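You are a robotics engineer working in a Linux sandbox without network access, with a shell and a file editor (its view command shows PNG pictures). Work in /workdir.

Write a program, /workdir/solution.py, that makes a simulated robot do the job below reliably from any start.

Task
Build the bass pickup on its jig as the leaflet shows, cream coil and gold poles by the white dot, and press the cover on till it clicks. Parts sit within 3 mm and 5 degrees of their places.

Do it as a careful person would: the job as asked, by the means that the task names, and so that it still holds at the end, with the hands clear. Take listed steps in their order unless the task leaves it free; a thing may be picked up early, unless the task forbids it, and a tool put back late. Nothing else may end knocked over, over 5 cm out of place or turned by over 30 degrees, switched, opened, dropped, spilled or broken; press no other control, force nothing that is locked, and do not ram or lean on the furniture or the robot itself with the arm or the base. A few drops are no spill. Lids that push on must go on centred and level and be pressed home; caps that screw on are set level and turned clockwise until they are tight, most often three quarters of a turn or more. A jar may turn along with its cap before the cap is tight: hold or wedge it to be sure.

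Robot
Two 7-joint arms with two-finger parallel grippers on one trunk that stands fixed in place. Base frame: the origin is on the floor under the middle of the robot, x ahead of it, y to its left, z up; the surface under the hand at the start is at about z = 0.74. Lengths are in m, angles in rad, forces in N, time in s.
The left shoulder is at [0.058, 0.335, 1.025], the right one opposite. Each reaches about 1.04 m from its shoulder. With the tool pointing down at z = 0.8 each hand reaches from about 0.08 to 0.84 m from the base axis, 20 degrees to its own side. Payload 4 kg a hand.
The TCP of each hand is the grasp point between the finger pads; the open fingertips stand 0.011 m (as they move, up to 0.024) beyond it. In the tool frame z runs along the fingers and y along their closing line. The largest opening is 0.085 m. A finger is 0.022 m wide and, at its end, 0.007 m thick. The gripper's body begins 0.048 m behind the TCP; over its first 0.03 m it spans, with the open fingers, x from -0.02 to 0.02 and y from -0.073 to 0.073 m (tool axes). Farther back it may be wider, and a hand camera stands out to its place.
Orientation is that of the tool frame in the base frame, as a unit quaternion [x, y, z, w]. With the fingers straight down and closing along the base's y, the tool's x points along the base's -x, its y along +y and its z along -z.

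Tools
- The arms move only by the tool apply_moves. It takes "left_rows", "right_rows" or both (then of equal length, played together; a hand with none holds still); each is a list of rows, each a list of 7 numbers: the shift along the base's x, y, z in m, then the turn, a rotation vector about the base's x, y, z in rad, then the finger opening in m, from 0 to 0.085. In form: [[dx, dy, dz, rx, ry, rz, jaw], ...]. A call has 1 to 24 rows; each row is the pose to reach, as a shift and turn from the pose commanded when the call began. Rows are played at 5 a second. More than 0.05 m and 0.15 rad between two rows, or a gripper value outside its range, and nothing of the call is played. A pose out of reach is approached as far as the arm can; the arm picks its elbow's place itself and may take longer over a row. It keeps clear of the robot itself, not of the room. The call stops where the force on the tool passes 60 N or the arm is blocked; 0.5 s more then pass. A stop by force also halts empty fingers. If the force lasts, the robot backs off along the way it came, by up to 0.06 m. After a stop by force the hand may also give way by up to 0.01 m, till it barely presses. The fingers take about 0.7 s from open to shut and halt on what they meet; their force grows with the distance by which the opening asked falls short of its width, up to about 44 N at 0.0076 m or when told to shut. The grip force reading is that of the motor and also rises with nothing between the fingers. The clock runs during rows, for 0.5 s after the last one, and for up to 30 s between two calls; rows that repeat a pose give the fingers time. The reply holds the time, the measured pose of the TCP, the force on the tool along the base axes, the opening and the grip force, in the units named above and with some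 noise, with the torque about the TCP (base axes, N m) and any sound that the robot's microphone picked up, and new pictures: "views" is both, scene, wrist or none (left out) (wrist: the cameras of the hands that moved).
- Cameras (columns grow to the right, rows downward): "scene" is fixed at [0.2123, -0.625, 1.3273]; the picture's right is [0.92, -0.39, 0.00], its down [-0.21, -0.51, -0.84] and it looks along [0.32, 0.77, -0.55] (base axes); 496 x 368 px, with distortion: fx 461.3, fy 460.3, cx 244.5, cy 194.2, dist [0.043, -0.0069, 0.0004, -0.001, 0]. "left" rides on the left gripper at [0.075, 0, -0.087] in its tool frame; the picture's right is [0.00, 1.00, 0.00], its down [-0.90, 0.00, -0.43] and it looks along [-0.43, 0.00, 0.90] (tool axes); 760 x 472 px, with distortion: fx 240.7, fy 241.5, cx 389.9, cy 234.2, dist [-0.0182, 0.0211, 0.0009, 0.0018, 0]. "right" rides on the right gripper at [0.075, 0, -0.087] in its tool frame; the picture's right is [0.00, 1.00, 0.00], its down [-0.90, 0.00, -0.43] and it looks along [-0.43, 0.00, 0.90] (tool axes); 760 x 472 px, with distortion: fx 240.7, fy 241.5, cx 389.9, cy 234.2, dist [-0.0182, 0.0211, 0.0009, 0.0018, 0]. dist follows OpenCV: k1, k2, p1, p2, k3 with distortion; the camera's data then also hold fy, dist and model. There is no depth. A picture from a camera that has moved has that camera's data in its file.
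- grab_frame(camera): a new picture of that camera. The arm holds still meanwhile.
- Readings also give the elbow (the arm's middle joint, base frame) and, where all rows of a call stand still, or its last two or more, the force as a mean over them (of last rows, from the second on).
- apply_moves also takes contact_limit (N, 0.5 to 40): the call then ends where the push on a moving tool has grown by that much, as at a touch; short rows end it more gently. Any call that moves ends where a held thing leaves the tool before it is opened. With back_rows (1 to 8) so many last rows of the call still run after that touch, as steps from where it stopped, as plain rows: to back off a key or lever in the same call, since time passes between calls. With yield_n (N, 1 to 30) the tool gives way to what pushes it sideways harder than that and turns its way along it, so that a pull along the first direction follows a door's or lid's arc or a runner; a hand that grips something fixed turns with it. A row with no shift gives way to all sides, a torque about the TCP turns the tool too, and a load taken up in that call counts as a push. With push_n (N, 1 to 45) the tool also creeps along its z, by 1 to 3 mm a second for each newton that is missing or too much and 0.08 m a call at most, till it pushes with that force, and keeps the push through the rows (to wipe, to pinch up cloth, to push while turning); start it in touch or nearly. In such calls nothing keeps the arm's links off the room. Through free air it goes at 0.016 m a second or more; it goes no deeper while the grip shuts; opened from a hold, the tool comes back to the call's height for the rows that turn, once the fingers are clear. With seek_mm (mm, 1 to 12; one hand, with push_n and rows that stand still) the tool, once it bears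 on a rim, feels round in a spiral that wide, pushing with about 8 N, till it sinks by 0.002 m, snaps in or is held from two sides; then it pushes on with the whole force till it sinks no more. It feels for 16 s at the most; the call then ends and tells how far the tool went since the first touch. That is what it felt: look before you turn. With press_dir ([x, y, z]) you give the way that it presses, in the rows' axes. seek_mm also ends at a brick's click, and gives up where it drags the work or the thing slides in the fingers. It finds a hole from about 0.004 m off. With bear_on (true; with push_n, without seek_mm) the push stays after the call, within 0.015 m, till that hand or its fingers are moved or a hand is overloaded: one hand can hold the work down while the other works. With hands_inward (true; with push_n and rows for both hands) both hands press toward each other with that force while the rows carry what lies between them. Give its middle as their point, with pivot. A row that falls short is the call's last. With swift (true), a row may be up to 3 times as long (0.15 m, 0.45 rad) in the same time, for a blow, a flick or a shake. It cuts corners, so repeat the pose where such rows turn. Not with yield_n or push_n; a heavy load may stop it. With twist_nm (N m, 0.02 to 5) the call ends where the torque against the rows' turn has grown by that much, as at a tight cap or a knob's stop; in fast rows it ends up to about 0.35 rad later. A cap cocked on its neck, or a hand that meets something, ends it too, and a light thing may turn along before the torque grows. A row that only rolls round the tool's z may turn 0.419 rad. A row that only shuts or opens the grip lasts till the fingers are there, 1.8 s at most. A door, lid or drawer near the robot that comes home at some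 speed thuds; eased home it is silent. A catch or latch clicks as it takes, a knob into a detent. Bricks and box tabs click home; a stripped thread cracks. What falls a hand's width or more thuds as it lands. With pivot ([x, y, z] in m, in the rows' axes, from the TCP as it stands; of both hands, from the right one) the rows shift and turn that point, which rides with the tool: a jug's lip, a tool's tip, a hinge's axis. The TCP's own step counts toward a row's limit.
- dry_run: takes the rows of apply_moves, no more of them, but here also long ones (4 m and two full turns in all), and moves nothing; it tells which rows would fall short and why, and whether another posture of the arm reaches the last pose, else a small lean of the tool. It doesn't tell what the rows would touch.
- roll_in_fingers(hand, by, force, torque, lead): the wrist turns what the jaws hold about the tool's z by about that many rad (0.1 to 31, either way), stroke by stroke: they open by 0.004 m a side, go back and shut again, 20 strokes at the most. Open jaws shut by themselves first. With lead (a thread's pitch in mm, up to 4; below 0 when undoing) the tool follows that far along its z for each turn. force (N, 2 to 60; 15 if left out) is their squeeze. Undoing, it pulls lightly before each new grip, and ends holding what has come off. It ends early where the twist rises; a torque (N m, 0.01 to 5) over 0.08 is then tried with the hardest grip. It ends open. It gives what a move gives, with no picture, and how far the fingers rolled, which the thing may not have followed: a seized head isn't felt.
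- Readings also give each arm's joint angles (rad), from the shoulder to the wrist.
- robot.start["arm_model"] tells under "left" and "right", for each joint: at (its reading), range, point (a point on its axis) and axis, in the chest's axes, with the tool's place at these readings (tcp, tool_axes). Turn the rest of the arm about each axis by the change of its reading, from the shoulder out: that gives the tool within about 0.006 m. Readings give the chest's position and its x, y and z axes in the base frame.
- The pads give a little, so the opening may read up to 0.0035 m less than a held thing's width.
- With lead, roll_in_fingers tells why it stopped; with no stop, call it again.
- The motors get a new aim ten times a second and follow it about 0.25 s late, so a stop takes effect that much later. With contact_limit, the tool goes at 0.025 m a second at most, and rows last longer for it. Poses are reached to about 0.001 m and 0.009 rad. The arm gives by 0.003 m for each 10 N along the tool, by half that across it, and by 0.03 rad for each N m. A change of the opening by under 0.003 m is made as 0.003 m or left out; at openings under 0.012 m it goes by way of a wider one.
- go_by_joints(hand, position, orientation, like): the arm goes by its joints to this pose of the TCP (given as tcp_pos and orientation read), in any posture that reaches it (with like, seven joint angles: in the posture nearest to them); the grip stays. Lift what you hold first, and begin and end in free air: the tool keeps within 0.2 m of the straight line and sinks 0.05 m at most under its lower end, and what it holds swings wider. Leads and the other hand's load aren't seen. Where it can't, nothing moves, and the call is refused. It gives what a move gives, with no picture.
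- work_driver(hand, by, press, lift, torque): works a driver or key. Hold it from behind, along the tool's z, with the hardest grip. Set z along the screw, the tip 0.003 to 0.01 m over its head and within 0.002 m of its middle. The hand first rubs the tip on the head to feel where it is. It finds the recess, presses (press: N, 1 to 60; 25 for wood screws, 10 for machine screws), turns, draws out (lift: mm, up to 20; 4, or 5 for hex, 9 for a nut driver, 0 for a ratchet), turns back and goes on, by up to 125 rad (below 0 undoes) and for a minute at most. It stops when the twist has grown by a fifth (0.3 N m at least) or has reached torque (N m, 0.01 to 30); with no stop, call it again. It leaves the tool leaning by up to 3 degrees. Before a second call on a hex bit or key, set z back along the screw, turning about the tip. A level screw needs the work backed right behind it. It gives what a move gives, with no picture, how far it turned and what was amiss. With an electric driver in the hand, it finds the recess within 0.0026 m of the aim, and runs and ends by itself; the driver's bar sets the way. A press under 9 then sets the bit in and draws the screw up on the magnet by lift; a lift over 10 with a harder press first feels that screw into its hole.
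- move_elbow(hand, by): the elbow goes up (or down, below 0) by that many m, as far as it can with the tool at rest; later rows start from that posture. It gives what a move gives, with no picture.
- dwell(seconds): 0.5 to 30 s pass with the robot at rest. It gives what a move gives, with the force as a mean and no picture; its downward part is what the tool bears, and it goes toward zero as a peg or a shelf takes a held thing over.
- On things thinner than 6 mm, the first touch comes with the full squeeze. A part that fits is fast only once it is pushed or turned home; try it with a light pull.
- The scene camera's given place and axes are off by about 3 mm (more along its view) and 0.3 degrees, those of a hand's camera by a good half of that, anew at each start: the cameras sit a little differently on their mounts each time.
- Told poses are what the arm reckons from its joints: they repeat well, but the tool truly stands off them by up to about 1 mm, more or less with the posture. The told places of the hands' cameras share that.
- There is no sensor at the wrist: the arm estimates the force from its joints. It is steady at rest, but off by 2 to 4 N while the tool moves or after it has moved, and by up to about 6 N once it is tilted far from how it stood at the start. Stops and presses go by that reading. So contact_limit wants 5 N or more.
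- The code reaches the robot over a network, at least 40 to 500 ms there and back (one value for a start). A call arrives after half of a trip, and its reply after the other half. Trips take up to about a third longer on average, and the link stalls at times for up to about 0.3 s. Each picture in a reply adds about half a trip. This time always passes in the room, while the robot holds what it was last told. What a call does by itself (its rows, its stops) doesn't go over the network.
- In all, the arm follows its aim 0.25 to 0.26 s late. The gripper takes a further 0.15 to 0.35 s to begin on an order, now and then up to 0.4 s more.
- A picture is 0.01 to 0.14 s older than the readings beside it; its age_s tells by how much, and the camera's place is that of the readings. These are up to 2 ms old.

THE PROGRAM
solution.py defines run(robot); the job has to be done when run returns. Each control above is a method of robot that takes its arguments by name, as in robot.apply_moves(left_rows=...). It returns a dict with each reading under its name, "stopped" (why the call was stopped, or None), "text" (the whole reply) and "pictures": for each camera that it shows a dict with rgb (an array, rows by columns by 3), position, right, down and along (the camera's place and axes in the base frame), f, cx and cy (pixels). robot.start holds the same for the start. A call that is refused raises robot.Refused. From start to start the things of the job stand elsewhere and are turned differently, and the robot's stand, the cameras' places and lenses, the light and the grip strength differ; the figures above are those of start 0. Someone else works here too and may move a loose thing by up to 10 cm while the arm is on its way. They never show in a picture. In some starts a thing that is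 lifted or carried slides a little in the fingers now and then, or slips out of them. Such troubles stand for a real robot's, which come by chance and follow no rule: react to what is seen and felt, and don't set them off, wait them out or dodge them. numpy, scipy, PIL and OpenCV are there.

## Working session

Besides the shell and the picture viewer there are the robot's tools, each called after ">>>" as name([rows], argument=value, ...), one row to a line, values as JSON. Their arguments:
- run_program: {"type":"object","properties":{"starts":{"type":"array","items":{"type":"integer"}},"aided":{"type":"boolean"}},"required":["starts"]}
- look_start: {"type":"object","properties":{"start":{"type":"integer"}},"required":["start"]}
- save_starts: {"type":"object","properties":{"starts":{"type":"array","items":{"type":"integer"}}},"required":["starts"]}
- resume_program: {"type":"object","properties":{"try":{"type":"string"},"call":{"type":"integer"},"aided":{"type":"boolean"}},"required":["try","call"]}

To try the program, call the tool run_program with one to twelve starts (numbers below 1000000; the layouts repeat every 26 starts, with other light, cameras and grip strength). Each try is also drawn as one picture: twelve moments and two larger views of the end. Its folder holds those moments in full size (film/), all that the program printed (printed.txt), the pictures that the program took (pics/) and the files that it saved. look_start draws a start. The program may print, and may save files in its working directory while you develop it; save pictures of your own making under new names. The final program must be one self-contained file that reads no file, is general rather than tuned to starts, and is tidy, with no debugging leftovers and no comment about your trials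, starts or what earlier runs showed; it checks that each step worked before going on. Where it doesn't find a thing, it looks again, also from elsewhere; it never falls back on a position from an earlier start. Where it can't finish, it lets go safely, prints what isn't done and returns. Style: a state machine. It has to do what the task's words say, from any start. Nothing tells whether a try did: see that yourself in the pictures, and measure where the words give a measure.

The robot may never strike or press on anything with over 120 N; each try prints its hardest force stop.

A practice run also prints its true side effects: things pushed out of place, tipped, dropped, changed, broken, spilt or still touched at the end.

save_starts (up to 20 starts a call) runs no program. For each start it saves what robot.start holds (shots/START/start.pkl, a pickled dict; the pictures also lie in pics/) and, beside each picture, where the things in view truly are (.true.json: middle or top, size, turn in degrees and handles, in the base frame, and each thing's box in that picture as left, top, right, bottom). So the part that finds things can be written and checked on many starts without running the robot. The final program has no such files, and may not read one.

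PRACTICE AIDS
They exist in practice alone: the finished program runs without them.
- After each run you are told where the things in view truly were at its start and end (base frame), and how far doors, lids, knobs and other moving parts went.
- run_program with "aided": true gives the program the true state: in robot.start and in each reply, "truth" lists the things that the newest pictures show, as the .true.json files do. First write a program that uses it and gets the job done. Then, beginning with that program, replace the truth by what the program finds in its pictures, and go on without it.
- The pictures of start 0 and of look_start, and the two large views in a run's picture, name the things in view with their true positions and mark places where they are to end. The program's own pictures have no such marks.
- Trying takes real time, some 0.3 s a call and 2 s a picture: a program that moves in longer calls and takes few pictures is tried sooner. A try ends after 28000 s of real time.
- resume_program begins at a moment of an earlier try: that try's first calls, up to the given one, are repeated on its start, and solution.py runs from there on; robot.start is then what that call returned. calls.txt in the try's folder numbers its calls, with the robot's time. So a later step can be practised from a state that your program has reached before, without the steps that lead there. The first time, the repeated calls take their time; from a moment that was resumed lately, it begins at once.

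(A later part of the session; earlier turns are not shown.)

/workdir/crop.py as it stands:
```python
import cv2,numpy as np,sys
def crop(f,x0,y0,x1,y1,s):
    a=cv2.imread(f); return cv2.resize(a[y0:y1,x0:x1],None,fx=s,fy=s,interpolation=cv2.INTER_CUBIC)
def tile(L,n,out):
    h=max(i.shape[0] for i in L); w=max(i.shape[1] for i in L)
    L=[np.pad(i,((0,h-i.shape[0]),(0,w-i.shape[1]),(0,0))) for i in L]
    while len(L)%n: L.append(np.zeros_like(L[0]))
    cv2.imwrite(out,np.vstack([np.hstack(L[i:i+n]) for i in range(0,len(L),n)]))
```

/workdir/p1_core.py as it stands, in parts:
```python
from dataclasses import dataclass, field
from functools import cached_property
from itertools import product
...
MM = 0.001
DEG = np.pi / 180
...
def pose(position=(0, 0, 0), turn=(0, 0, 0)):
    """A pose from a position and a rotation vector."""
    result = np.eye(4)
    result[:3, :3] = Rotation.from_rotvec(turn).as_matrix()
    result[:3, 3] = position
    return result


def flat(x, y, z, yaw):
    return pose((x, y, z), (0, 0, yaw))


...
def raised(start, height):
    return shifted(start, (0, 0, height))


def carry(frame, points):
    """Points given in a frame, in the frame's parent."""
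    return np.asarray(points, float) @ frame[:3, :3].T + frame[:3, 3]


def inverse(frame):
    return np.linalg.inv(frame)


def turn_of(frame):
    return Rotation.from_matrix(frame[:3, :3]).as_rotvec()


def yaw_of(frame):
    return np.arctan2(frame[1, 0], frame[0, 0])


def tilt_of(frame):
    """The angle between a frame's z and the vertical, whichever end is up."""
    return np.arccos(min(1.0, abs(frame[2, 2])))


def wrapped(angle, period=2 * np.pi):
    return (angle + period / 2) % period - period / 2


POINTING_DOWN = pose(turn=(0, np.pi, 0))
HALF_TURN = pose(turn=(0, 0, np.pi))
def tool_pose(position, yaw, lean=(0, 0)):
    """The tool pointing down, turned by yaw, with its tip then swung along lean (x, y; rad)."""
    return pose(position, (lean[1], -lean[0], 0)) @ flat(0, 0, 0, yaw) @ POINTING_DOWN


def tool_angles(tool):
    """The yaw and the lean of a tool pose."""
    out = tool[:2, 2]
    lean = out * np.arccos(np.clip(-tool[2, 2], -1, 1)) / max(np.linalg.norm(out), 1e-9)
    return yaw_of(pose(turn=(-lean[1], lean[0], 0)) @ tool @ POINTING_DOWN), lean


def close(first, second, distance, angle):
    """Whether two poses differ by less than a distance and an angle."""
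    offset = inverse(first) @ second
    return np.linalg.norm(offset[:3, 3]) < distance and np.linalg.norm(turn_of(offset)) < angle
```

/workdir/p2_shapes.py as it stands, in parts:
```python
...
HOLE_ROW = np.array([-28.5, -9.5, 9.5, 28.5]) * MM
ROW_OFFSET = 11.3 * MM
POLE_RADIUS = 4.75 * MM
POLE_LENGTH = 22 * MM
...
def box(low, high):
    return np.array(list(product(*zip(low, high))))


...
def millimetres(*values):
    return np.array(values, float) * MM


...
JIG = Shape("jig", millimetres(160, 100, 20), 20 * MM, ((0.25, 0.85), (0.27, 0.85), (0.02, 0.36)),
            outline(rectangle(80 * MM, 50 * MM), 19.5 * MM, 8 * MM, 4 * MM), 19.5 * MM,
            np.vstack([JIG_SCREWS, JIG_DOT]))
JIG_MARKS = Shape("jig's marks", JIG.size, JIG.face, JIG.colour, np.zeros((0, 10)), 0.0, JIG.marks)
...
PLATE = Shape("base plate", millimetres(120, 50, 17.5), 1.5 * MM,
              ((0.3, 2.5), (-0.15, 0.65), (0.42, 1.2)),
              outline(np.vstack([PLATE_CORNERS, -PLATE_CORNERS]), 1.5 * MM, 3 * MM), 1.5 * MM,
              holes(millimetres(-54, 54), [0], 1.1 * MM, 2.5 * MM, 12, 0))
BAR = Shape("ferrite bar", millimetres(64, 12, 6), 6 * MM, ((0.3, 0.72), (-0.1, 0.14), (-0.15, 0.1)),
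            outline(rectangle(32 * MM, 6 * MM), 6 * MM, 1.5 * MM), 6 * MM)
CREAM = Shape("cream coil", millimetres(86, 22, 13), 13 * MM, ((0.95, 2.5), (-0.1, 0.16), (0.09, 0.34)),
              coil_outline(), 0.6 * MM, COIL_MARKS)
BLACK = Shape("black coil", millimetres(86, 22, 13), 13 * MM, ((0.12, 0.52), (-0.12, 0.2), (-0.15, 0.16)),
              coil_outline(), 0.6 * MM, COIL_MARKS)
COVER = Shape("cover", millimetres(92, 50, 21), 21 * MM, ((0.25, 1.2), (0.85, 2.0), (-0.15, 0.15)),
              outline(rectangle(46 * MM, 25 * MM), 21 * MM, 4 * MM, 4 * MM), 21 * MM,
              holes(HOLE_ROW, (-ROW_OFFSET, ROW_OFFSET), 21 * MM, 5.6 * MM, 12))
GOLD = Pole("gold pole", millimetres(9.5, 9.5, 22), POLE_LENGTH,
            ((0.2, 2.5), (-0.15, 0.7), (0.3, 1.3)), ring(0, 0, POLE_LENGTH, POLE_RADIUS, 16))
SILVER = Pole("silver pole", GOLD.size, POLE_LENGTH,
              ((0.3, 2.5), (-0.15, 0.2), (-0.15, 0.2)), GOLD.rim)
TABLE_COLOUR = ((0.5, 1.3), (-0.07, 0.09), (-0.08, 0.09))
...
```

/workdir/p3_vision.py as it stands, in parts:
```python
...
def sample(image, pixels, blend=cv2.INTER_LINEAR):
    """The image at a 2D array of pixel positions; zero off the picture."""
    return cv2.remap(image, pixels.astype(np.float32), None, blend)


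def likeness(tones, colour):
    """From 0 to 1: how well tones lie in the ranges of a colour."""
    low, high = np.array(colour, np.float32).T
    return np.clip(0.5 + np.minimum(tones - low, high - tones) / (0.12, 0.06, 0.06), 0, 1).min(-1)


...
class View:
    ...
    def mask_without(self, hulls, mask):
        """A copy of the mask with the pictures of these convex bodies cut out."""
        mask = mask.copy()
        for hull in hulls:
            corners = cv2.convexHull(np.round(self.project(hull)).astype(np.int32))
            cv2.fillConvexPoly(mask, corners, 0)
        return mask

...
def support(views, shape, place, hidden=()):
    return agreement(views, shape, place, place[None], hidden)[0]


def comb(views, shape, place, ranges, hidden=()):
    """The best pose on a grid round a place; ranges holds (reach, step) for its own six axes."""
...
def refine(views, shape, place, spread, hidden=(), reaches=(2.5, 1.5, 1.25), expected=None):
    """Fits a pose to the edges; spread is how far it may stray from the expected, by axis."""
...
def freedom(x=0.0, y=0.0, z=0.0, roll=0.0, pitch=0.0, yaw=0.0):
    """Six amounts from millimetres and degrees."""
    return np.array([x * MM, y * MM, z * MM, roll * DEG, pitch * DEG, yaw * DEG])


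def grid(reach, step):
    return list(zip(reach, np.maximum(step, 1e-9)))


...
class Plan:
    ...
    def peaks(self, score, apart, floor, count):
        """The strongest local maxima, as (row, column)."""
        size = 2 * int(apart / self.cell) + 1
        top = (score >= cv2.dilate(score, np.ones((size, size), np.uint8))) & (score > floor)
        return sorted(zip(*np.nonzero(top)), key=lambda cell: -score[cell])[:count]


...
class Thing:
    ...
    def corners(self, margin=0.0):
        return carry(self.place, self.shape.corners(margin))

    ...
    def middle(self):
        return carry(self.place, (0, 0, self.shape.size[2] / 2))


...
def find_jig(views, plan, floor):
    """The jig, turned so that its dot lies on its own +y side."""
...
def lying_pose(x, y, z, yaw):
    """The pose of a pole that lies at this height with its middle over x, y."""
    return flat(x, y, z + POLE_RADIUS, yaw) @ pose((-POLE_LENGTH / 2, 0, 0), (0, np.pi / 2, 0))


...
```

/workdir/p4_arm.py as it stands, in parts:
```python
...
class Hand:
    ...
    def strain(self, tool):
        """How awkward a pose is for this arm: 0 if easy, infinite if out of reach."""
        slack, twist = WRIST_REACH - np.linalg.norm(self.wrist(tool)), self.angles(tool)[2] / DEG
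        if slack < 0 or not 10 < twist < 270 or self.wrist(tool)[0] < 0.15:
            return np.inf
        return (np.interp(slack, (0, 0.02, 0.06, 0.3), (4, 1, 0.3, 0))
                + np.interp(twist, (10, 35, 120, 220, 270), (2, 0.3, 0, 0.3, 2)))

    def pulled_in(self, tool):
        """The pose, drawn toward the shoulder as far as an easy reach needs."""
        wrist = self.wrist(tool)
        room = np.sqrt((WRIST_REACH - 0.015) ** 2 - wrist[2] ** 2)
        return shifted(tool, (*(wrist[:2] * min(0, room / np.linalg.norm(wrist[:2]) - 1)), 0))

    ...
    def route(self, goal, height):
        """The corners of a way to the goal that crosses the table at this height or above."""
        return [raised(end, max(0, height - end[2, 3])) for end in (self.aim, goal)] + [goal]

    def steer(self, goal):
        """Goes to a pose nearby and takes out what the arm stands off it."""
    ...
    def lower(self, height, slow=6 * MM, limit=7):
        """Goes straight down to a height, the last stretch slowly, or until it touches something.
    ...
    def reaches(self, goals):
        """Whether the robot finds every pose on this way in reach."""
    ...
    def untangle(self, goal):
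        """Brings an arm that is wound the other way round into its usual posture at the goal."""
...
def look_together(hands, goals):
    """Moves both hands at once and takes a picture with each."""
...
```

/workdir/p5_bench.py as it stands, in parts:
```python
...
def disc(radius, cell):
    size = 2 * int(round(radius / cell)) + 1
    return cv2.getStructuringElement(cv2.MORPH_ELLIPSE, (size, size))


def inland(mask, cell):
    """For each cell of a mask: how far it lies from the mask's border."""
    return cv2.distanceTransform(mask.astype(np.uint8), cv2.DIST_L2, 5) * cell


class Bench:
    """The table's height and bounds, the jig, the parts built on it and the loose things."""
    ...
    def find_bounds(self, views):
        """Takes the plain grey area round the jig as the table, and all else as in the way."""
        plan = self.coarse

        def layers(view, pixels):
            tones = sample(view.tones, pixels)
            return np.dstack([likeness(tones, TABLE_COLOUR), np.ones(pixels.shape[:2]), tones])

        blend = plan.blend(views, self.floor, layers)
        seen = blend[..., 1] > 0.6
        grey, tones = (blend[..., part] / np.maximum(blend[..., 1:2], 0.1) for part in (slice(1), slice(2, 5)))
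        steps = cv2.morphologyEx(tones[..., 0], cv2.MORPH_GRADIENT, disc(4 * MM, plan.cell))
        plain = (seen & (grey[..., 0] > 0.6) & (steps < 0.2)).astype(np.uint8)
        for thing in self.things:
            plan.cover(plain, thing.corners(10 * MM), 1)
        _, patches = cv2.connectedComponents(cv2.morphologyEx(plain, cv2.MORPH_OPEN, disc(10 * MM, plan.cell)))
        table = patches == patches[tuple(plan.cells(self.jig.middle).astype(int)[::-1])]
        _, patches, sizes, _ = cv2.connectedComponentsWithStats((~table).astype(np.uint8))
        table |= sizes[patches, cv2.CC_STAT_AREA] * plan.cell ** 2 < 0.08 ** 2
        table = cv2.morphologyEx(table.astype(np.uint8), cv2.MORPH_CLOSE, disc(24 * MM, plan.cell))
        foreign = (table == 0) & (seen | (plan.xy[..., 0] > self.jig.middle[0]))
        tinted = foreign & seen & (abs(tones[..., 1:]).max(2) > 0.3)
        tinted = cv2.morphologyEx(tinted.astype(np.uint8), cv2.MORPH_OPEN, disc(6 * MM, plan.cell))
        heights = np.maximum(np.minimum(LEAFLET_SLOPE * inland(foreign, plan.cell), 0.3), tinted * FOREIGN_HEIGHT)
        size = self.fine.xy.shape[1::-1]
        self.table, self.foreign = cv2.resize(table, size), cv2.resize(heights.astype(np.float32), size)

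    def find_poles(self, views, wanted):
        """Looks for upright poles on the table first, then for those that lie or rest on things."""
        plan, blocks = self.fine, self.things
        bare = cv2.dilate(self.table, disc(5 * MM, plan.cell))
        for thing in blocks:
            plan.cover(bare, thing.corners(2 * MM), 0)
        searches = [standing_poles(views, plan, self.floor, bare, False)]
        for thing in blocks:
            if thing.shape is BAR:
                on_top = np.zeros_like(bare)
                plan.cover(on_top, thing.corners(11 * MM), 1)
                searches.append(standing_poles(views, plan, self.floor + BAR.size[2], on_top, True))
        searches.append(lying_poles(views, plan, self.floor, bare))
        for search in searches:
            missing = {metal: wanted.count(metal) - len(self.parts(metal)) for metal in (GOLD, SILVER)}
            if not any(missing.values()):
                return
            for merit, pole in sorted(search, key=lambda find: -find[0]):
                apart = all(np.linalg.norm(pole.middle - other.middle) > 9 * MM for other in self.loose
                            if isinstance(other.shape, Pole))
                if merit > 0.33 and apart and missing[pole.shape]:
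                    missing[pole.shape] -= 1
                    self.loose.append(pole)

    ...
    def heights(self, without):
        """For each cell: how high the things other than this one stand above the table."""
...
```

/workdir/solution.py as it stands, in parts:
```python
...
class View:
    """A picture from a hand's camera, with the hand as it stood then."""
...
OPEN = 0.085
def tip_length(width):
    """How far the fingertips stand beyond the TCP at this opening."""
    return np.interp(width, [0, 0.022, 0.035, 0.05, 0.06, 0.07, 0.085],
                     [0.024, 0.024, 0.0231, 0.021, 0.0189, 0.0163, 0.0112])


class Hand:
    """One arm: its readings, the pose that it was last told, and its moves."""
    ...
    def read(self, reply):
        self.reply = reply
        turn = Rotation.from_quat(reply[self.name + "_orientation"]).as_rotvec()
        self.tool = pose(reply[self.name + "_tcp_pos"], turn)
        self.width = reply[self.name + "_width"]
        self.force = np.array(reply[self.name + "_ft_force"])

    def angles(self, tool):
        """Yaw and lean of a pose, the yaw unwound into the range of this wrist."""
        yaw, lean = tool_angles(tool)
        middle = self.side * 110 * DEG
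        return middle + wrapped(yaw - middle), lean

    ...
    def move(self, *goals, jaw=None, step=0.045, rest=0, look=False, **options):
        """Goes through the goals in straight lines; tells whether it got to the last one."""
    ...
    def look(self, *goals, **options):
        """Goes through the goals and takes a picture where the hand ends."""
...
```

View /workdir/v/a.png

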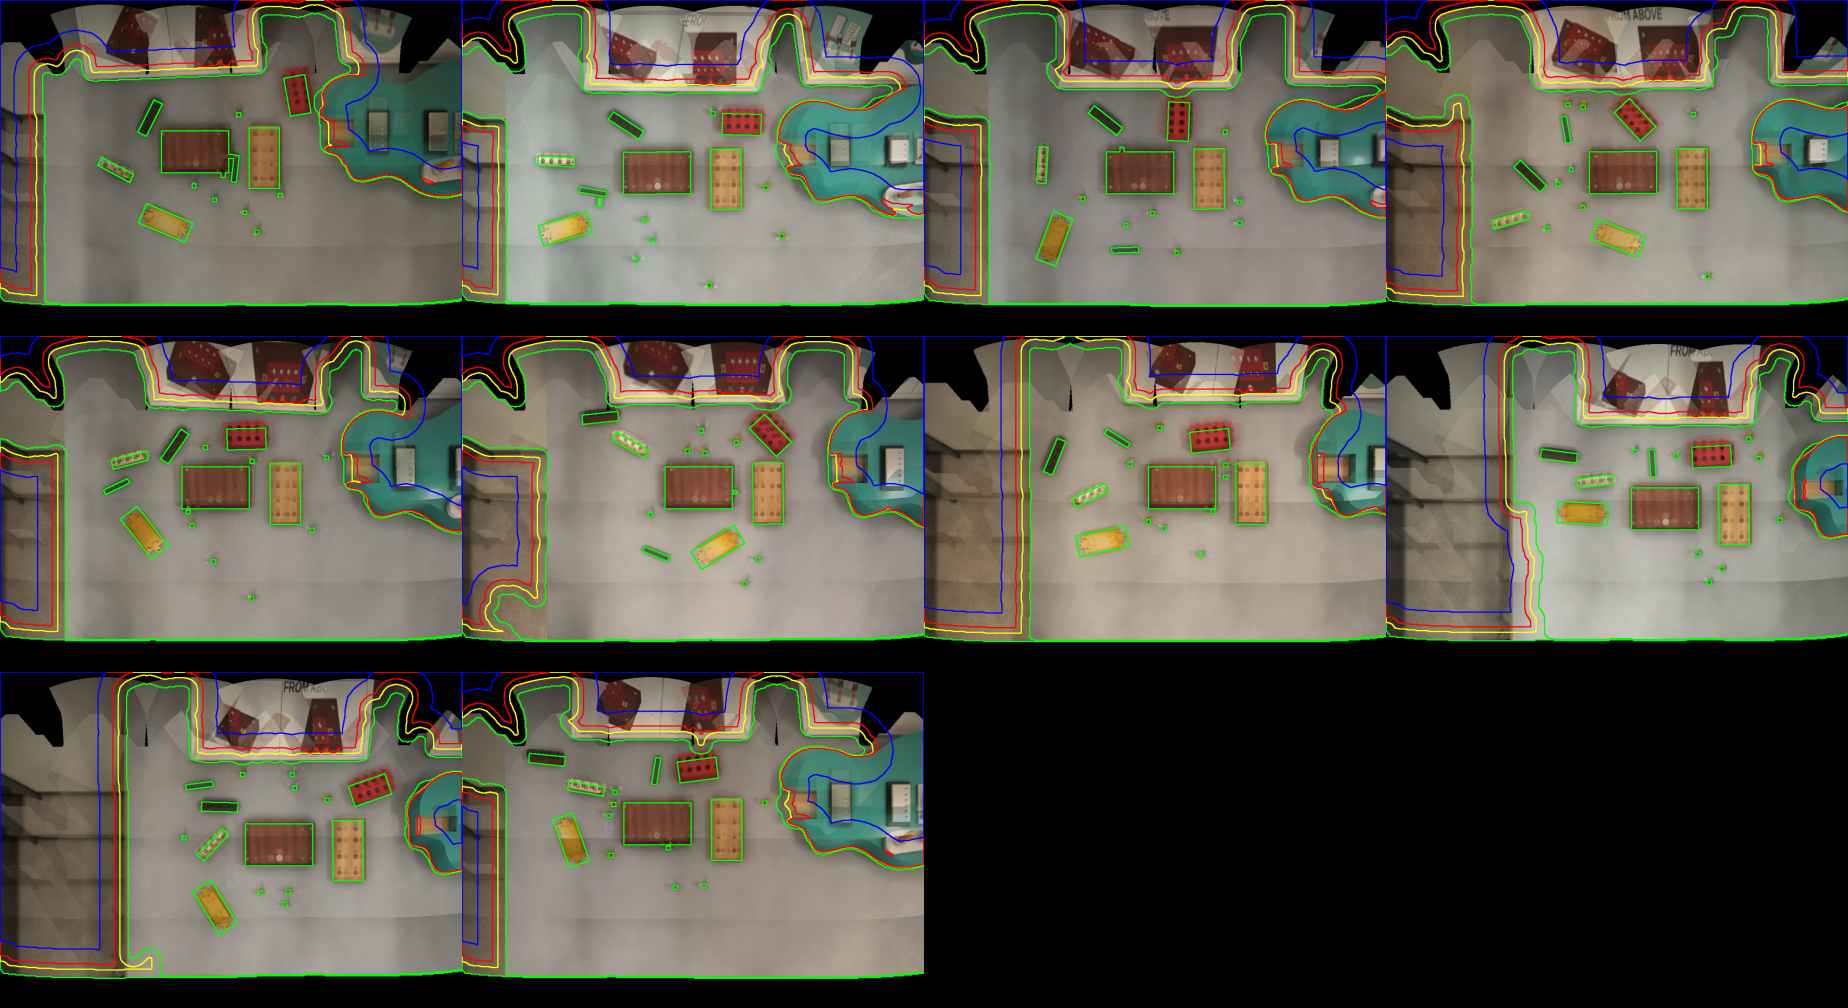

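```bash
cd /workdir && python - <<'EOF'
s=open('/workdir/p5_bench.py').read()
a=s.index('        plan = self.coarse\n\n        def layers'); b=s.index('        for thing in self.things:\n            plan.cover(plain')
s=s[:a]+'''        plan, hulls = self.coarse, [thing.corners(3 * MM) for thing in self.things]

        def layers(view, pixels):
            tones, bare = sample(view.tones, pixels), sample(view.mask_without(hulls, view.clear), pixels)
            return np.dstack([np.ones_like(bare), bare, likeness(tones, TABLE_COLOUR) * bare,
                              tones * bare[..., None]])

        blend = plan.blend(views, self.floor, layers)
        seen, hidden = blend[..., 0] > 0.6, blend[..., 1] < 0.15
        grey, tones = np.split(blend[..., 2:] / np.maximum(blend[..., 1:2], 0.02), [1], axis=2)
        steps = cv2.morphologyEx(tones[..., 0], cv2.MORPH_GRADIENT, disc(4 * MM, plan.cell))
        plain = (seen & ((grey[..., 0] > 0.6) & (steps < 0.2) | hidden)).astype(np.uint8)
'''+s[b:]
s=s.replace('''        table = cv2.morphologyEx(table.astype(np.uint8), cv2.MORPH_CLOSE, disc(24 * MM, plan.cell))
''','''        table = cv2.erode(cv2.dilate(table.astype(np.uint8), disc(24 * MM, plan.cell)), disc(20 * MM, plan.cell))
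''')
s=s.replace("bare = cv2.dilate(self.table, disc(5 * MM, plan.cell))","bare = self.table.copy()")
open('/workdir/p5_bench.py','w').write(s)
EOF
cat > p6_plan.py <<'EOF'


# --------------------------------------------------------------------------------------
# Grasps
# --------------------------------------------------------------------------------------

@dataclass
class Grip:
    """How a part is held: its width there, the fingertips' height above its foot, how far
    along it the fingers may be for fitting it, and how far they open to let go."""
    width: float
    tips: float
    slide: float
    release: float


GRIPS = {PLATE: Grip(*millimetres(44, 2.8, 8, 54)), BAR: Grip(*millimetres(12, 1.3, 3, 18)),
         CREAM: Grip(*millimetres(22, 4, 12, 29)), BLACK: Grip(*millimetres(22, 8, 12, 29)),
         GOLD: Grip(*millimetres(9.5, 13.5, 0, 17)), SILVER: Grip(*millimetres(9.5, 13.5, 0, 17)),
         COVER: Grip(*millimetres(50, 8, 8, 60))}
SQUEEZE = 5 * MM
PAD_HALF = 11 * MM


@dataclass
class Grasp:
    """A way to take a thing, and where to set it down if it cannot go straight to the jig."""
    hand: Hand
    thing: Thing
    tool: np.ndarray
    opening: float
    fits: bool
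    cost: float
    spot: np.ndarray = None

    @property
    def held(self):
        """The thing's pose in the tool frame."""
        return inverse(self.tool) @ self.thing.place


def skin(low, high, spacing):
    """Points all over a box."""
    axes = [np.linspace(a, b, int(np.ceil((b - a) / spacing)) + 1) for a, b in zip(low, high)]
    points = np.array(list(product(*axes)))
    return points[((points == low) | (points == high)).any(1)]


@cache
def hand_points(opening, width):
    """Points all over the hand, in the tool frame, as it shuts from an opening to a width."""
    fingers = []
    for jaw in (opening, (opening + width) / 2, width):
        gap, tip = jaw / 2 / MM, tip_length(jaw) / MM
        fingers += [skin((-11, gap, tip - 38), (11, gap + 7, tip), 4),
                    skin((-9, gap + 7, tip - 38), (9, gap + 14, tip - 11), 6),
                    skin((-20, gap, -50), (20, gap + 35, tip - 38), 12)]
    fingers = np.vstack(fingers)
    body = [skin((-22, -75, -80), (22, 75, -46), 12), skin((0, -48, -160), (102, 48, -63), 16),
            skin((-72, -45, -160), (0, 45, -88), 16), skin((-60, -60, -380), (60, 60, -140), 40)]
    return np.vstack([fingers, fingers * (1, -1, 1)] + body) * MM


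def on_its_side(thing):
    return tilt_of(thing.place) > 60 * DEG


def lifted_clear(tool, width, floor):
    """The pose raised so that the fingertips stay above the surface."""
    tips = carry(tool, box((-PAD_HALF, -width / 2 - 7 * MM, 0), (PAD_HALF, width / 2 + 7 * MM, tip_length(width))))
    return raised(tool, max(0, floor + 1.2 * MM - tips[:, 2].min()))


def grasp_pose(frame, width, tips, slide=0.0, pitch=0.0, roll=0.0):
    """The tool over a frame, its jaws across the frame's x and its fingertips at this height."""
    return (frame @ pose((slide, 0, tips), (roll, pitch, 0)) @ POINTING_DOWN
            @ pose((0, 0, -tip_length(width))))


def block_grasps(thing):
    """Tool poses on a flat part: each with its cost and whether the part can be fitted so."""
    grip, foot = GRIPS[thing.shape], thing.place[2, 3]
    far = min(thing.shape.size[0], 80 * MM) / 2 - 8 * MM
    for end, slide, pitch, roll in product((np.eye(4), HALF_TURN), np.unique(np.outer((-1, 1), (0, grip.slide, far * 0.7, far))),
                                           np.array((0, -8, 8, -16, 16, -26, 26)) * DEG,
                                           np.array((0, -3, 3, -6, 6)) * DEG):
        tool = grasp_pose(thing.place @ end, grip.width, grip.tips, slide, pitch, roll)
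        yield (lifted_clear(tool, grip.width, foot), abs(slide) * 100 + abs(pitch) * 6 + abs(roll) * 40,
               abs(slide) <= grip.slide and not pitch and not roll)


def standing_grasps(thing):
    grip, upright = GRIPS[thing.shape], tilt_of(thing.place) < 2 * DEG
    for yaw, pitch, slide in product(np.arange(24) * 15 * DEG, np.array((0, -8, 8, -16, 16, -26, 26)) * DEG,
                                     millimetres(0, -6, 6)):
        yield (grasp_pose(thing.place @ flat(0, 0, 0, yaw), grip.width, grip.tips, slide, pitch),
               abs(pitch) * 6 + abs(slide) * 300, upright and not pitch)


def lying_grasps(thing):
    """Steeply pitched grasps, from which the pole can be stood up, and plain ones to shift it."""
    width, axis = GRIPS[thing.shape].width, thing.place[:3, 2]
    foot = thing.middle[2] - POLE_RADIUS
    for end in (0, np.pi):
        frame = flat(*thing.middle[:2], foot, np.arctan2(axis[1], axis[0]) + end)
        for slide in millimetres(0, -10, 10):
            yield grasp_pose(frame, width, 1.2 * MM, slide), 12 + abs(slide) * 100, False
        for pitch in (-35 * DEG, 55 * DEG):
            corner = min(2 * PAD_HALF * np.cos(pitch) + 2 * MM, 19 * MM)
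            slide = -np.sign(pitch) * (POLE_LENGTH / 2 - corner + PAD_HALF * np.cos(pitch))
            yield lifted_clear(grasp_pose(frame, width, 0, slide, pitch), width, foot), 0, False


class Surroundings:
    """What a hand has to keep clear of while it handles one thing."""
    GAPS, COSTS = millimetres(7, 4, 2, 1), (0, 1, 4, 10)

    def __init__(self, bench, thing):
        self.bench, self.heights = bench, bench.heights(without=thing)
        self.grown = [cv2.dilate(self.heights, disc(gap, bench.fine.cell)) for gap in self.GAPS]

    def cost(self, points):
        """The less room the points have, the higher; infinite if they would touch."""
        cells = self.bench.fine.cells(points)[None]
        above = points[:, 2] - self.bench.floor - 0.5 * MM
        return next((cost for cost, heights in zip(self.COSTS, self.grown)
                     if (sample(heights, cells, cv2.INTER_NEAREST)[0] < above).all()), np.inf)


def seat_pose(hand, held, seat):
    """The tool pose that puts a held part on its seat, either way round, as the arm likes best."""
    if held.shape in (GOLD, SILVER):
        turns = [flat(0, 0, 0, yaw) for yaw in np.arange(4) * np.pi / 2]
    else:
        turns = [np.eye(4), HALF_TURN]
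    return min((seat @ turn @ inverse(held.place) for turn in turns), key=hand.strain)


def grasps_of(bench, hands, thing, seat):
    """All feasible grasps of a thing, the cheapest first; with no seat, it is only to be moved."""
    around, width = Surroundings(bench, thing), GRIPS[thing.shape].width
    if isinstance(thing.shape, Pole):
        poses = lying_grasps(thing) if on_its_side(thing) else standing_grasps(thing)
    else:
        poses = block_grasps(thing)
    grasps = []
    for (tool, cost, fits), hand in product(poses, hands):
        cost += hand.strain(tool)
        if cost == np.inf:
            continue
        onward = np.inf
        if fits and seat is not None:
            onward = hand.strain(tool_pose(seat[:3, 3] + (0, 0, 0.04), hand.side * np.pi / 2))
        for margin, extra in ((14 * MM, 0), (7 * MM, 1.5)):
            total = cost + extra + min(onward, 9) + around.cost(carry(tool, hand_points(width + margin, width)))
            if total < np.inf:
                grasps.append(Grasp(hand, thing, tool, width + margin, onward < 9, total))
    return sorted(grasps, key=lambda grasp: grasp.cost), around


def rest_pose(thing, tool):
    """How a thing that is held so has to lie at the origin: level, and upright if it can be."""
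    if not isinstance(thing.shape, Pole):
        return np.eye(4)
    if not on_its_side(thing):
        return np.eye(4)
    along = thing.place[:3, 2] @ tool[:3, 2]
    if abs(along) < 0.3:
        return lying_pose(0, 0, 0, 0)
    return np.eye(4) if along < 0 else pose((0, 0, POLE_LENGTH), (np.pi, 0, 0))


def free_spot(bench, hands, grasp, around):
    """A tool pose that sets the thing down on a clear part of the table, in easy reach."""
    thing, plan, width = grasp.thing, bench.fine, GRIPS[grasp.thing.shape].width
    room = inland((around.heights == 0) & (bench.table > 0), plan.cell) - thing.shape.size[0] / 2
    handy = bench.jig.middle[:2] * (1, 0.5) - (0.14, 0)
    rating = (np.interp(room, (0, 0.015, 0.045), (1000, 3, 0)) + 15 * np.linalg.norm(plan.xy - handy, axis=2)
              + 50 * (np.linalg.norm(plan.xy - thing.middle[:2], axis=2) < 0.03))
    best, found = np.inf, None
    for cell in plan.peaks(-rating.astype(np.float32), 20 * MM, -30, 6):
        for yaw in np.arange(24) * 15 * DEG:
            place = flat(*plan.xy[cell], bench.floor, yaw) @ rest_pose(thing, grasp.tool)
            tool = lifted_clear(place @ inverse(grasp.held), width, bench.floor)
            cost = rating[cell] + grasp.hand.strain(tool)
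            if cost < best:
                cost += around.cost(carry(tool, hand_points(width + 14 * MM, width)))
                if on_its_side(Thing(thing.shape, place)):
                    cost += min(hand.strain(next_tool) for next_tool, extra, _ in lying_grasps(Thing(thing.shape, place))
                                for hand in hands if not extra)
                if cost < best:
                    best, found = cost, tool
    return found
EOF
sed -i 's/from functools import cached_property/from functools import cache, cached_property/' p1_core.py
cat > p7_job.py <<'EOF'


# --------------------------------------------------------------------------------------
# The job
# --------------------------------------------------------------------------------------

@dataclass
class Step:
    """A step of the leaflet: the part, where its foot goes on the jig, how far above that it
    meets its guides, and from how high it is left to slide home."""
    shape: Shape
    seat: np.ndarray
    entry: float
    drop: float
    base: Shape = None


STEPS = ([Step(PLATE, millimetres(0, 0, 0), 8 * MM, 0),
          Step(BAR, millimetres(0, 0, 1.5), 4 * MM, 0, PLATE),
          Step(CREAM, np.array([0, ROW_OFFSET, 7.5 * MM]), 10 * MM, 0, PLATE),
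          Step(BLACK, np.array([0, -ROW_OFFSET, 7.5 * MM]), 10 * MM, 6 * MM, PLATE)]
         + [Step(metal, np.array([x, side * ROW_OFFSET, 1.5 * MM]), 19 * MM, 9.5 * MM, coil)
            for metal, coil, side in ((GOLD, CREAM, 1), (SILVER, BLACK, -1)) for x in HOLE_ROW]
         + [Step(COVER, millimetres(0, 0, 1.5), 22 * MM, 0, PLATE)])
TRAVEL_HEIGHT = 0.115
HOVER = 0.04


class Builder:
    """The state machine: each state is a method that returns the next one."""

    def __init__(self, robot):
        self.robot = robot
        self.hands = [Hand(robot, name) for name in ("left", "right")]
        self.bench = Bench()
        self.views, self.grasp, self.held = [], None, None

    def run(self):
        state = self.prepare
        while state:
            state = state()

    @property
    def step(self):
        return STEPS[len(self.bench.built)]

    def seat(self):
        """Where the present part's foot has to go, following the part that carries it."""
        jig, step = self.bench.jig.place @ pose((0, 0, JIG.size[2])), self.step
        seat = jig @ pose(step.seat)
        for earlier, thing in zip(STEPS, self.bench.built):
            if thing.shape is step.base:
                seat = thing.place @ pose(step.seat - earlier.seat)
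        return flat(*seat[:2, 3], jig[2, 3] + step.seat[2], yaw_of(seat))

    def way(self, hand, goal):
        return hand.route(goal, self.bench.floor + TRAVEL_HEIGHT)

    def park_pose(self, hand):
        return tool_pose((0.36, hand.side * 0.45, self.bench.floor + 0.22), hand.side * 70 * DEG)

    def park(self, hand):
        if not close(hand.aim, self.park_pose(hand), 0.02, 0.2):
            hand.move(*self.way(hand, self.park_pose(hand)))

    def make_room(self, hand):
        for other in self.hands:
            if other is not hand:
                self.park(other)

    def scan(self):
        """Pictures of the whole table."""
        views, height = [], self.bench.floor + 0.135
        for hand in self.hands:
            if hand.aim[2, 3] < height:
                hand.move(raised(hand.aim, height - hand.aim[2, 3]))
            hand.jaw = OPEN
        columns = [(0.42, 0), (0.56, 0), (0.72, 0.2)]
        for ys, order in (((0.3, -0.1), columns), ((0.1, -0.3), columns[::-1])):
            for x, lean in order:
                views += look_together(self.hands, [tool_pose((x, y, height), hand.side * 15 * DEG, (lean, 0))
                                                    for hand, y in zip(self.hands, ys)])
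        return views

    def prepare(self):
        for hand in self.hands:
            hand.untangle(self.park_pose(hand))
        self.views = self.scan()
        self.bench.jig = find_jig(self.views, self.bench.coarse, self.bench.floor)
        return self.calibrate

    def calibrate(self):
        bench, places = self.bench, []
        for hand in self.hands:
            self.make_room(hand)
            top = bench.jig.place @ pose((0, 0, JIG.size[2]))
            hand.move(*self.way(hand, hand.pulled_in(tool_pose(top[:3, 3] + (0, 0, 0.04), hand.side * np.pi / 2))), jaw=0.02)
            hand.lower(top[2, 3] + 0.014, slow=0.02, limit=6)
            floor = hand.tool[2, 3] - tip_length(hand.width) - JIG.size[2]
            hand.jaw, views = OPEN, []
            for yaw, height in ((90, 0.055), (15, 0.055), (180, 0.055), (90, 0.12)):
                goal = tool_pose(top[:3, 3] + (0, 0, height), hand.side * yaw * DEG) @ pose((-0.055, 0, 0))
                views.append(hand.look(raised(hand.aim, max(0, top[2, 3] + 0.055 - hand.aim[2, 3])), hand.pulled_in(goal)))
            jig = Thing(JIG, raised(bench.jig.place, floor - bench.floor))
            merit = calibrate(hand, views, jig)
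            print(hand.name, "floor", floor, "merit", merit)  # DEV
            places.append([*jig.place[:3, 3], wrapped(yaw_of(jig.place) - yaw_of(bench.jig.place))])
        x, y, bench.floor, turn = np.mean(places, 0)
        bench.jig.place = flat(x, y, bench.floor, yaw_of(bench.jig.place) + turn)
        return self.take_stock

    def survey(self):
        self.views = self.scan()
        return self.take_stock

    def take_stock(self):
        self.bench.take_stock(self.views, [step.shape for step in STEPS[len(self.bench.built):]])
        return self.choose

    def plan(self, things, seat):
        options = []
        for thing in things:
            grasps, around = grasps_of(self.bench, self.hands, thing, seat)
            options += [(grasp, around) for grasp in grasps[:8]]
        for grasp, around in sorted(options, key=lambda option: option[0].cost)[:16]:
            if not grasp.fits:
                grasp.spot = free_spot(self.bench, self.hands, grasp, around)
                if grasp.spot is None:
                    continue
            if grasp.hand.reaches(self.way(grasp.hand, grasp.tool)):
                return grasp
        return None

    def choose(self):
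        if len(self.bench.built) == len(STEPS):
            return self.press
        parts = self.bench.parts(self.step.shape)
        riders = [pole for pole in self.bench.loose for part in parts if isinstance(pole.shape, Pole)
                  and part.shape is BAR and pole.place[2, 3] > self.bench.floor + 2 * MM and not on_its_side(pole)]
        self.grasp = self.plan(riders, None) if riders else self.plan(parts, self.seat())
        return self.inspect if self.grasp else None

    def inspect(self):
        grasp = self.grasp
        hand, thing = grasp.hand, grasp.thing
        self.make_room(hand)
        view = hand.look(*self.way(hand, raised(grasp.tool, HOVER)), jaw=grasp.opening)
        place = comb([view], thing.shape, thing.place, grid(freedom(3, 3), freedom(0.5, 0.5)))
        place = refine([view], thing.shape, place, freedom(2, 2, yaw=0 if isinstance(thing.shape, Pole) else 2))
        merit = support([view], thing.shape, place)
        print("inspect", thing.shape.name, np.round((place - thing.place)[:3, 3] / MM, 1), round(merit, 2))  # DEV
        if merit < 0.3:
            return self.survey
        grasp.tool, thing.place = place @ inverse(grasp.held), place
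        return self.pick

    def pick(self):
        grasp = self.grasp
        hand, thing, grip = grasp.hand, grasp.thing, GRIPS[grasp.thing.shape]
        hand.steer(raised(grasp.tool, HOVER - 0.01))
        short = hand.lower(grasp.tool[2, 3], slow=4 * MM)
        print("pick short", round(short / MM, 1), np.round((hand.tool - grasp.tool)[:3, 3] / MM, 1))  # DEV
        self.held = Thing(thing.shape, inverse(hand.tool) @ thing.place)
        hand.move(jaw=grip.width - SQUEEZE)
        print("width", hand.width, hand.reply[hand.name + "_gripper_force"], hand.force)  # DEV
        self.bench.loose.remove(thing)
        return self.align if grasp.fits else self.set_down

    def set_down(self):
        grasp = self.grasp
        hand = grasp.hand
        hand.move(*self.way(hand, raised(grasp.spot, 0.015)))
        short = hand.lower(grasp.spot[2, 3] - 0.5 * MM)
        print("set down short", round(short / MM, 1))  # DEV
        place = hand.tool @ self.held.place
        hand.move(jaw=GRIPS[self.held.shape].width + 14 * MM)
        hand.move(raised(hand.aim, HOVER))
        thing = Thing(self.held.shape, place)
        if not on_its_side(thing):
            thing.place = flat(*thing.middle[:2], self.bench.floor, yaw_of(place))
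        self.bench.loose.append(thing)
        return self.choose

    def align(self):
        hand, step, held = self.grasp.hand, self.step, self.held
        goal = seat_pose(hand, held, self.seat())
        view = hand.look(*self.way(hand, raised(goal, step.entry + 6 * MM)))
        place = hand.tool @ held.place
        hulls = [Thing(held.shape, place).corners(2 * MM)]
        jig = refine([view], JIG_MARKS, self.bench.jig.place, freedom(1, 1, 0.3, yaw=0.3), hulls, reaches=(3, 2, 1.25))
        seen = refine([view], held.shape, place, freedom(1.5, 0.7, 0.3, 0.5, 1, 0 if isinstance(held.shape, Pole) else 1), reaches=(3, 2, 1.25))
        off = inverse(place) @ seen  # DEV
        print("align jig", np.round((jig - self.bench.jig.place)[:3, 3] / MM, 1), "held", np.round(off[:3, 3] / MM, 1), np.round(turn_of(off) / DEG, 1), round(support([view], held.shape, seen), 2), hand.width)  # DEV
        held.place = inverse(hand.tool) @ seen
        self.goal = seat_pose(hand, held, jig @ inverse(self.bench.jig.place) @ self.seat())
        return self.insert

    def insert(self):
        hand, step = self.grasp.hand, self.step
        hand.steer(raised(self.goal, step.entry + 3 * MM))
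        short = hand.lower(self.goal[2, 3] + (step.drop or -1 * MM), slow=0.03)
        print("insert short", round(short / MM, 1), np.round((hand.tool - self.goal)[:3, 3] / MM, 1), hand.force, hand.reply["stopped"])  # DEV
        hand.move(jaw=GRIPS[step.shape].release)
        return self.check

    def check(self):
        hand, step, seat = self.grasp.hand, self.step, self.seat()
        over = tool_pose(self.bench.jig.middle + (0, 0, 0.085), tool_angles(hand.aim)[0])
        hand.move(raised(hand.aim, over[2, 3] - hand.aim[2, 3]))
        views = [hand.look(hand.pulled_in(over @ pose((x, 0, 0))), jaw=OPEN) for x in (-0.02, -0.09)]
        jig = refine(views, JIG_MARKS, self.bench.jig.place, freedom(1, 1, 0.3, yaw=0.3), reaches=(3, 2, 1.25))
        expected = jig @ inverse(self.bench.jig.place) @ seat
        place = comb(views, step.shape, expected, [(MM, MM / 2)] * 2 + [(10 * MM, MM)] + [(0, 1)] * 3)
        place = refine(views, step.shape, place, freedom(1, 1, 2, 2, 2, 0 if isinstance(step.shape, Pole) else 1))
        off = inverse(expected) @ place
        print("check", step.shape.name, np.round(off[:3, 3] / MM, 1), np.round(turn_of(off) / DEG, 1), round(support(views, step.shape, place), 2))  # DEV
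        self.bench.built.append(Thing(step.shape, seat @ off))
        return self.choose

    def press(self):
        hand, cover = self.grasp.hand, self.bench.built[-1]
        goal = seat_pose(hand, Thing(COVER, inverse(grasp_pose(np.eye(4), 0.036, COVER.size[2]))), cover.place)
        hand.move(raised(goal, 0.01), jaw=0.036)
        hand.lower(goal[2, 3] - 5 * MM, slow=0.02)
        for force in (15, 25, 35, 45):
            hand.move(hand.aim, hand.aim, hand.aim, hand.aim, hand.aim, push_n=force)
            print(force, hand.reply["text"])  # DEV
        hand.aim = hand.tool
        self.park(hand)
        return None


def run(robot):
    Builder(robot).run()
EOF
cat > dev_log.py <<'EOF'


import pickle as _pk
_LOG = []
TAG = ['']
_vinit = View.__init__
def _logged(self, picture, hand):
    _vinit(self, picture, hand)
    self.index = len(_LOG)
    _LOG.append(dict(tag=TAG[0], hand=hand.name, tool=hand.tool, width=hand.width, mount=hand.mount.copy(),
                     position=list(picture['position']), time=hand.reply.get('time'), truth=hand.reply.get('truth'), **_STATE))
    _pk.dump(_LOG, open('views.pkl', 'wb'))
View.__init__ = _logged
_STATE = {}
def _wrap(name):
    f = getattr(Builder, name)
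    def g(self):
        TAG[0] = name
        b = self.bench
        dump = lambda t: t and (t.shape.name, t.place.copy())
        _STATE.update(step=len(b.built), jig=dump(b.jig), built=[dump(t) for t in b.built], loose=[dump(t) for t in b.loose],
                      held=dump(self.held), thing=self.grasp and dump(self.grasp.thing), floor=b.floor)
        r = f(self)
        if name == 'take_stock':
            print('  stock', [(t.shape.name[:6], *np.round(t.middle[:2] * 1e3).astype(int).tolist()) for t in b.loose])
        if name == 'choose' and self.grasp and r == self.inspect:
            k = self.grasp; y, l, tw = k.hand.angles(k.tool)
            print(f'== [{len(b.built)}] v{len(_LOG)} t={max(h.reply["time"] for h in self.hands)}', k.thing.shape.name, np.round(k.thing.middle * 1e3), k.hand.name, f'twist {tw/DEG:.0f} lean', np.round(l / DEG), f'open {k.opening*1e3:.0f} fits {k.fits} cost {k.cost:.1f}', '' if k.spot is None else np.round(k.spot[:3, 3] * 1e3))
        return r
    g.__name__ = name
    setattr(Builder, name, g)
for _n in 'prepare calibrate survey take_stock choose inspect pick set_down align insert check press'.split():
    _wrap(_n)
_follow = Hand.follow
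def _f(self, reply, poses):
    ok = _follow(self, reply, poses)
    odd = [l for l in reply['text'].split('\n') if not l.startswith(('time', 'left_', 'right_', 'chest', 'truth')) and 'allow a turn' not in l]
    if odd or (not ok and not reply['stopped']): print('   !', TAG[0], self.name, ok, [o[:200] for o in odd])
    return ok
Hand.follow = _f
EOF
cat > mk.sh <<'EOF'
#!/bin/bash
cd /workdir
if [ "$1" = final ]; then cat p[1-8]_*.py | grep -v '# DEV$' > solution.py; else cat p[1-8]_*.py dev_log.py $1 > solution.py; fi
python -c "import ast;ast.parse(open('solution.py').read())"
EOF
chmod +x mk.sh; ./mk.sh; python t12.py | head -3; python -c "import solution"
```

```text
1 14 0.2 0.8 0.1 0.1 0.6 0.6 0.3 0.5/16deg[0.05 0.27 0.96]0.62 8.0
8 14 0.1 0.7 0.2 0.8 1.1 0.1 2.1 0.8/90deg[-0.99  0.17 -0.  ]0.43 9.6
26 14 0.8 0.3 0.6 1.0 1.2 0.4 1.5 0.8 5.8
```

>>> run_program(starts=[0])

```text
start 0: the program ran to its end; ended at 395 s after 245 calls; force stops 0; side effects: none; picture: runs/010_start0/film.png
truly, at the start (base frame, m): brass base plate middle [0.43, 0.239, 0.749], turned 160.0 degrees; ferrite bar middle [0.404, 0.07, 0.743], turned 92.0 degrees; cream coil middle [0.607, 0.268, 0.746], turned 177.0 degrees; black coil middle [0.713, 0.117, 0.746], turned 52.0 degrees; gold pole piece middle [0.686, -0.168, 0.751], turned -69.0 degrees; gold pole piece middle [0.398, -0.053, 0.751], turned 13.0 degrees; gold pole piece middle [0.526, 0.172, 0.751], turned -147.0 degrees; gold pole piece middle [0.492, 0.006, 0.751], turned -131.0 degrees; silver pole piece middle [0.645, 0.078, 0.751], turned -160.0 degrees; silver pole piece middle [0.52, -0.202, 0.751], turned -104.0 degrees; silver pole piece middle [0.47, -0.202, 0.751], turned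 155.0 degrees; silver pole piece middle [0.464, 0.068, 0.751], turned 156.0 degrees; pickup cover middle [0.71, -0.058, 0.751], turned 178.0 degrees; pole holder middle [0.573, -0.13, 0.747], turned 0.0 degrees
truly, at the end (base frame, m): brass base plate middle [0.577, 0.036, 0.769], turned 78.0 degrees; ferrite bar middle [0.593, 0.034, 0.77], turned 95.0 degrees; cream coil middle [0.58, 0.034, 0.777], turned 88.0 degrees; black coil middle [0.618, 0.031, 0.771], turned 86.0 degrees; gold pole piece middle [0.545, 0.188, 0.745], turned -135.0 degrees; gold pole piece middle [0.487, 0.018, 0.745], turned -101.0 degrees; gold pole piece middle [0.522, 0.041, 0.745], turned -80.0 degrees; gold pole piece middle [0.56, 0.038, 0.771], turned -77.0 degrees; silver pole piece middle [0.599, 0.065, 0.778], turned 105.0 degrees; silver pole piece middle [0.606, 0.033, 0.769], turned -127.0 degrees; silver pole piece middle [0.603, -0.011, 0.765], turned -170.0 degrees; silver pole piece middle [0.603, 0.013, 0.765], turned 178.0 degrees; pickup cover middle [0.589, 0.033, 0.788], turned -93.0 degrees; pole holder middle [0.573, -0.13, 0.747], turned 0.0 degrees; pickup leaflet middle [0.883, 0.022, 0.873], turned -90.0 degrees
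.367, 1.4411]
right_tcp_pos: [0.5895, 0.0343, 0.8263]
right_orientation: [0.7, 0.714, 0.023, 0.004]
right_ft_force: [-11.2, -2.5, 24.2]
right_mean force: [-11.05, -2.23, 22.9]
right_ft_torque: [-0.39, -0.53, -0.26]
right_width: 0.034
right_gripper_force: 8.5
right_joint angles: [0.677, 0.956, 0.176, 1.054, -0.164, 1.096, 1.086]
right_elbow: [0.332, -0.1191, 1.2659]
right joints allow a turn about the tool's z of: [4.538, -2.443]
chest position: [-0.0006, -0.0001, 1.0249]
chest axes: [[1.0, 0.0, 0.0007], [0.0, 1.0, 0.0001], [-0.0007, -0.0001, 1.0]]
35 time: 391.5
left_tcp_pos: [0.3594, 0.4492, 0.9608]
left_orientation: [-0.575, 0.818, -0.001, 0.0]
left_ft_force: [0.1, 0.5, -0.5]
left_mean force: [0.38, 0.51, -0.68]
left_ft_torque: [-0.11, 0.0, 0.08]
left_width: 0.0851
left_gripper_force: 0.0
left_joint angles: [-0.548, 0.15, -0.187, 2.002, 0.033, 0.993, 2.262]
left_elbow: [0.1099, 0.367, 1.4411]
right_tcp_pos: [0.5912, 0.035, 0.8266]
right_orientation: [0.699, 0.715, 0.027, 0.006]
right_ft_force: [-13.0, -5.3, 35.3]
right_mean force: [-12.7, -5.36, 32.8]
right_ft_torque: [-0.35, -0.31, -0.31]
right_width: 0.03
right_gripper_force: 15.3
right_joint angles: [0.675, 0.955, 0.175, 1.058, -0.162, 1.086, 1.086]
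right_elbow: [0.3318, -0.1192, 1.2669]
right joints allow a turn about the tool's z of: [4.538, -2.443]
chest position: [-0.001, -0.0002, 1.0249]
chest axes: [[1.0, 0.0, 0.0011], [0.0, 1.0, 0.0002], [-0.0011, -0.0002, 1.0]]
   ! press right False []
45 time: 393.6
left_tcp_pos: [0.3594, 0.4492, 0.9608]
left_orientation: [-0.575, 0.818, -0.001, 0.0]
left_ft_force: [0.7, 0.5, -0.4]
left_mean force: [0.62, 0.57, -0.53]
left_ft_torque: [-0.11, 0.06, 0.09]
left_width: 0.0851
left_gripper_force: 0.1
left_joint angles: [-0.548, 0.15, -0.187, 2.002, 0.033, 0.993, 2.262]
left_elbow: [0.1099, 0.367, 1.4411]
right_tcp_pos: [0.5927, 0.0363, 0.8217]
right_orientation: [0.7, 0.713, 0.026, 0.006]
right_ft_force: [-15.9, -5.7, 43.1]
right_mean force: [-13.82, -6.14, 42.4]
right_ft_torque: [-0.56, -0.43, -0.29]
right_width: 0.0448
right_gripper_force: 19.1
right_joint angles: [0.675, 0.967, 0.173, 1.047, -0.161, 1.087, 1.082]
right_elbow: [0.3341, -0.117, 1.2629]
right joints allow a turn about the tool's z of: [4.538, -2.443]
chest position: [-0.0009, -0.0002, 1.0249]
chest axes: [[1.0, 0.0, 0.001], [0.0, 1.0, 0.0002], [-0.001, -0.0002, 1.0]]
   ! press right False ['stopped in row 3 (right hand): the held thing left the tool; the commanded pose is now the measured one']
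```

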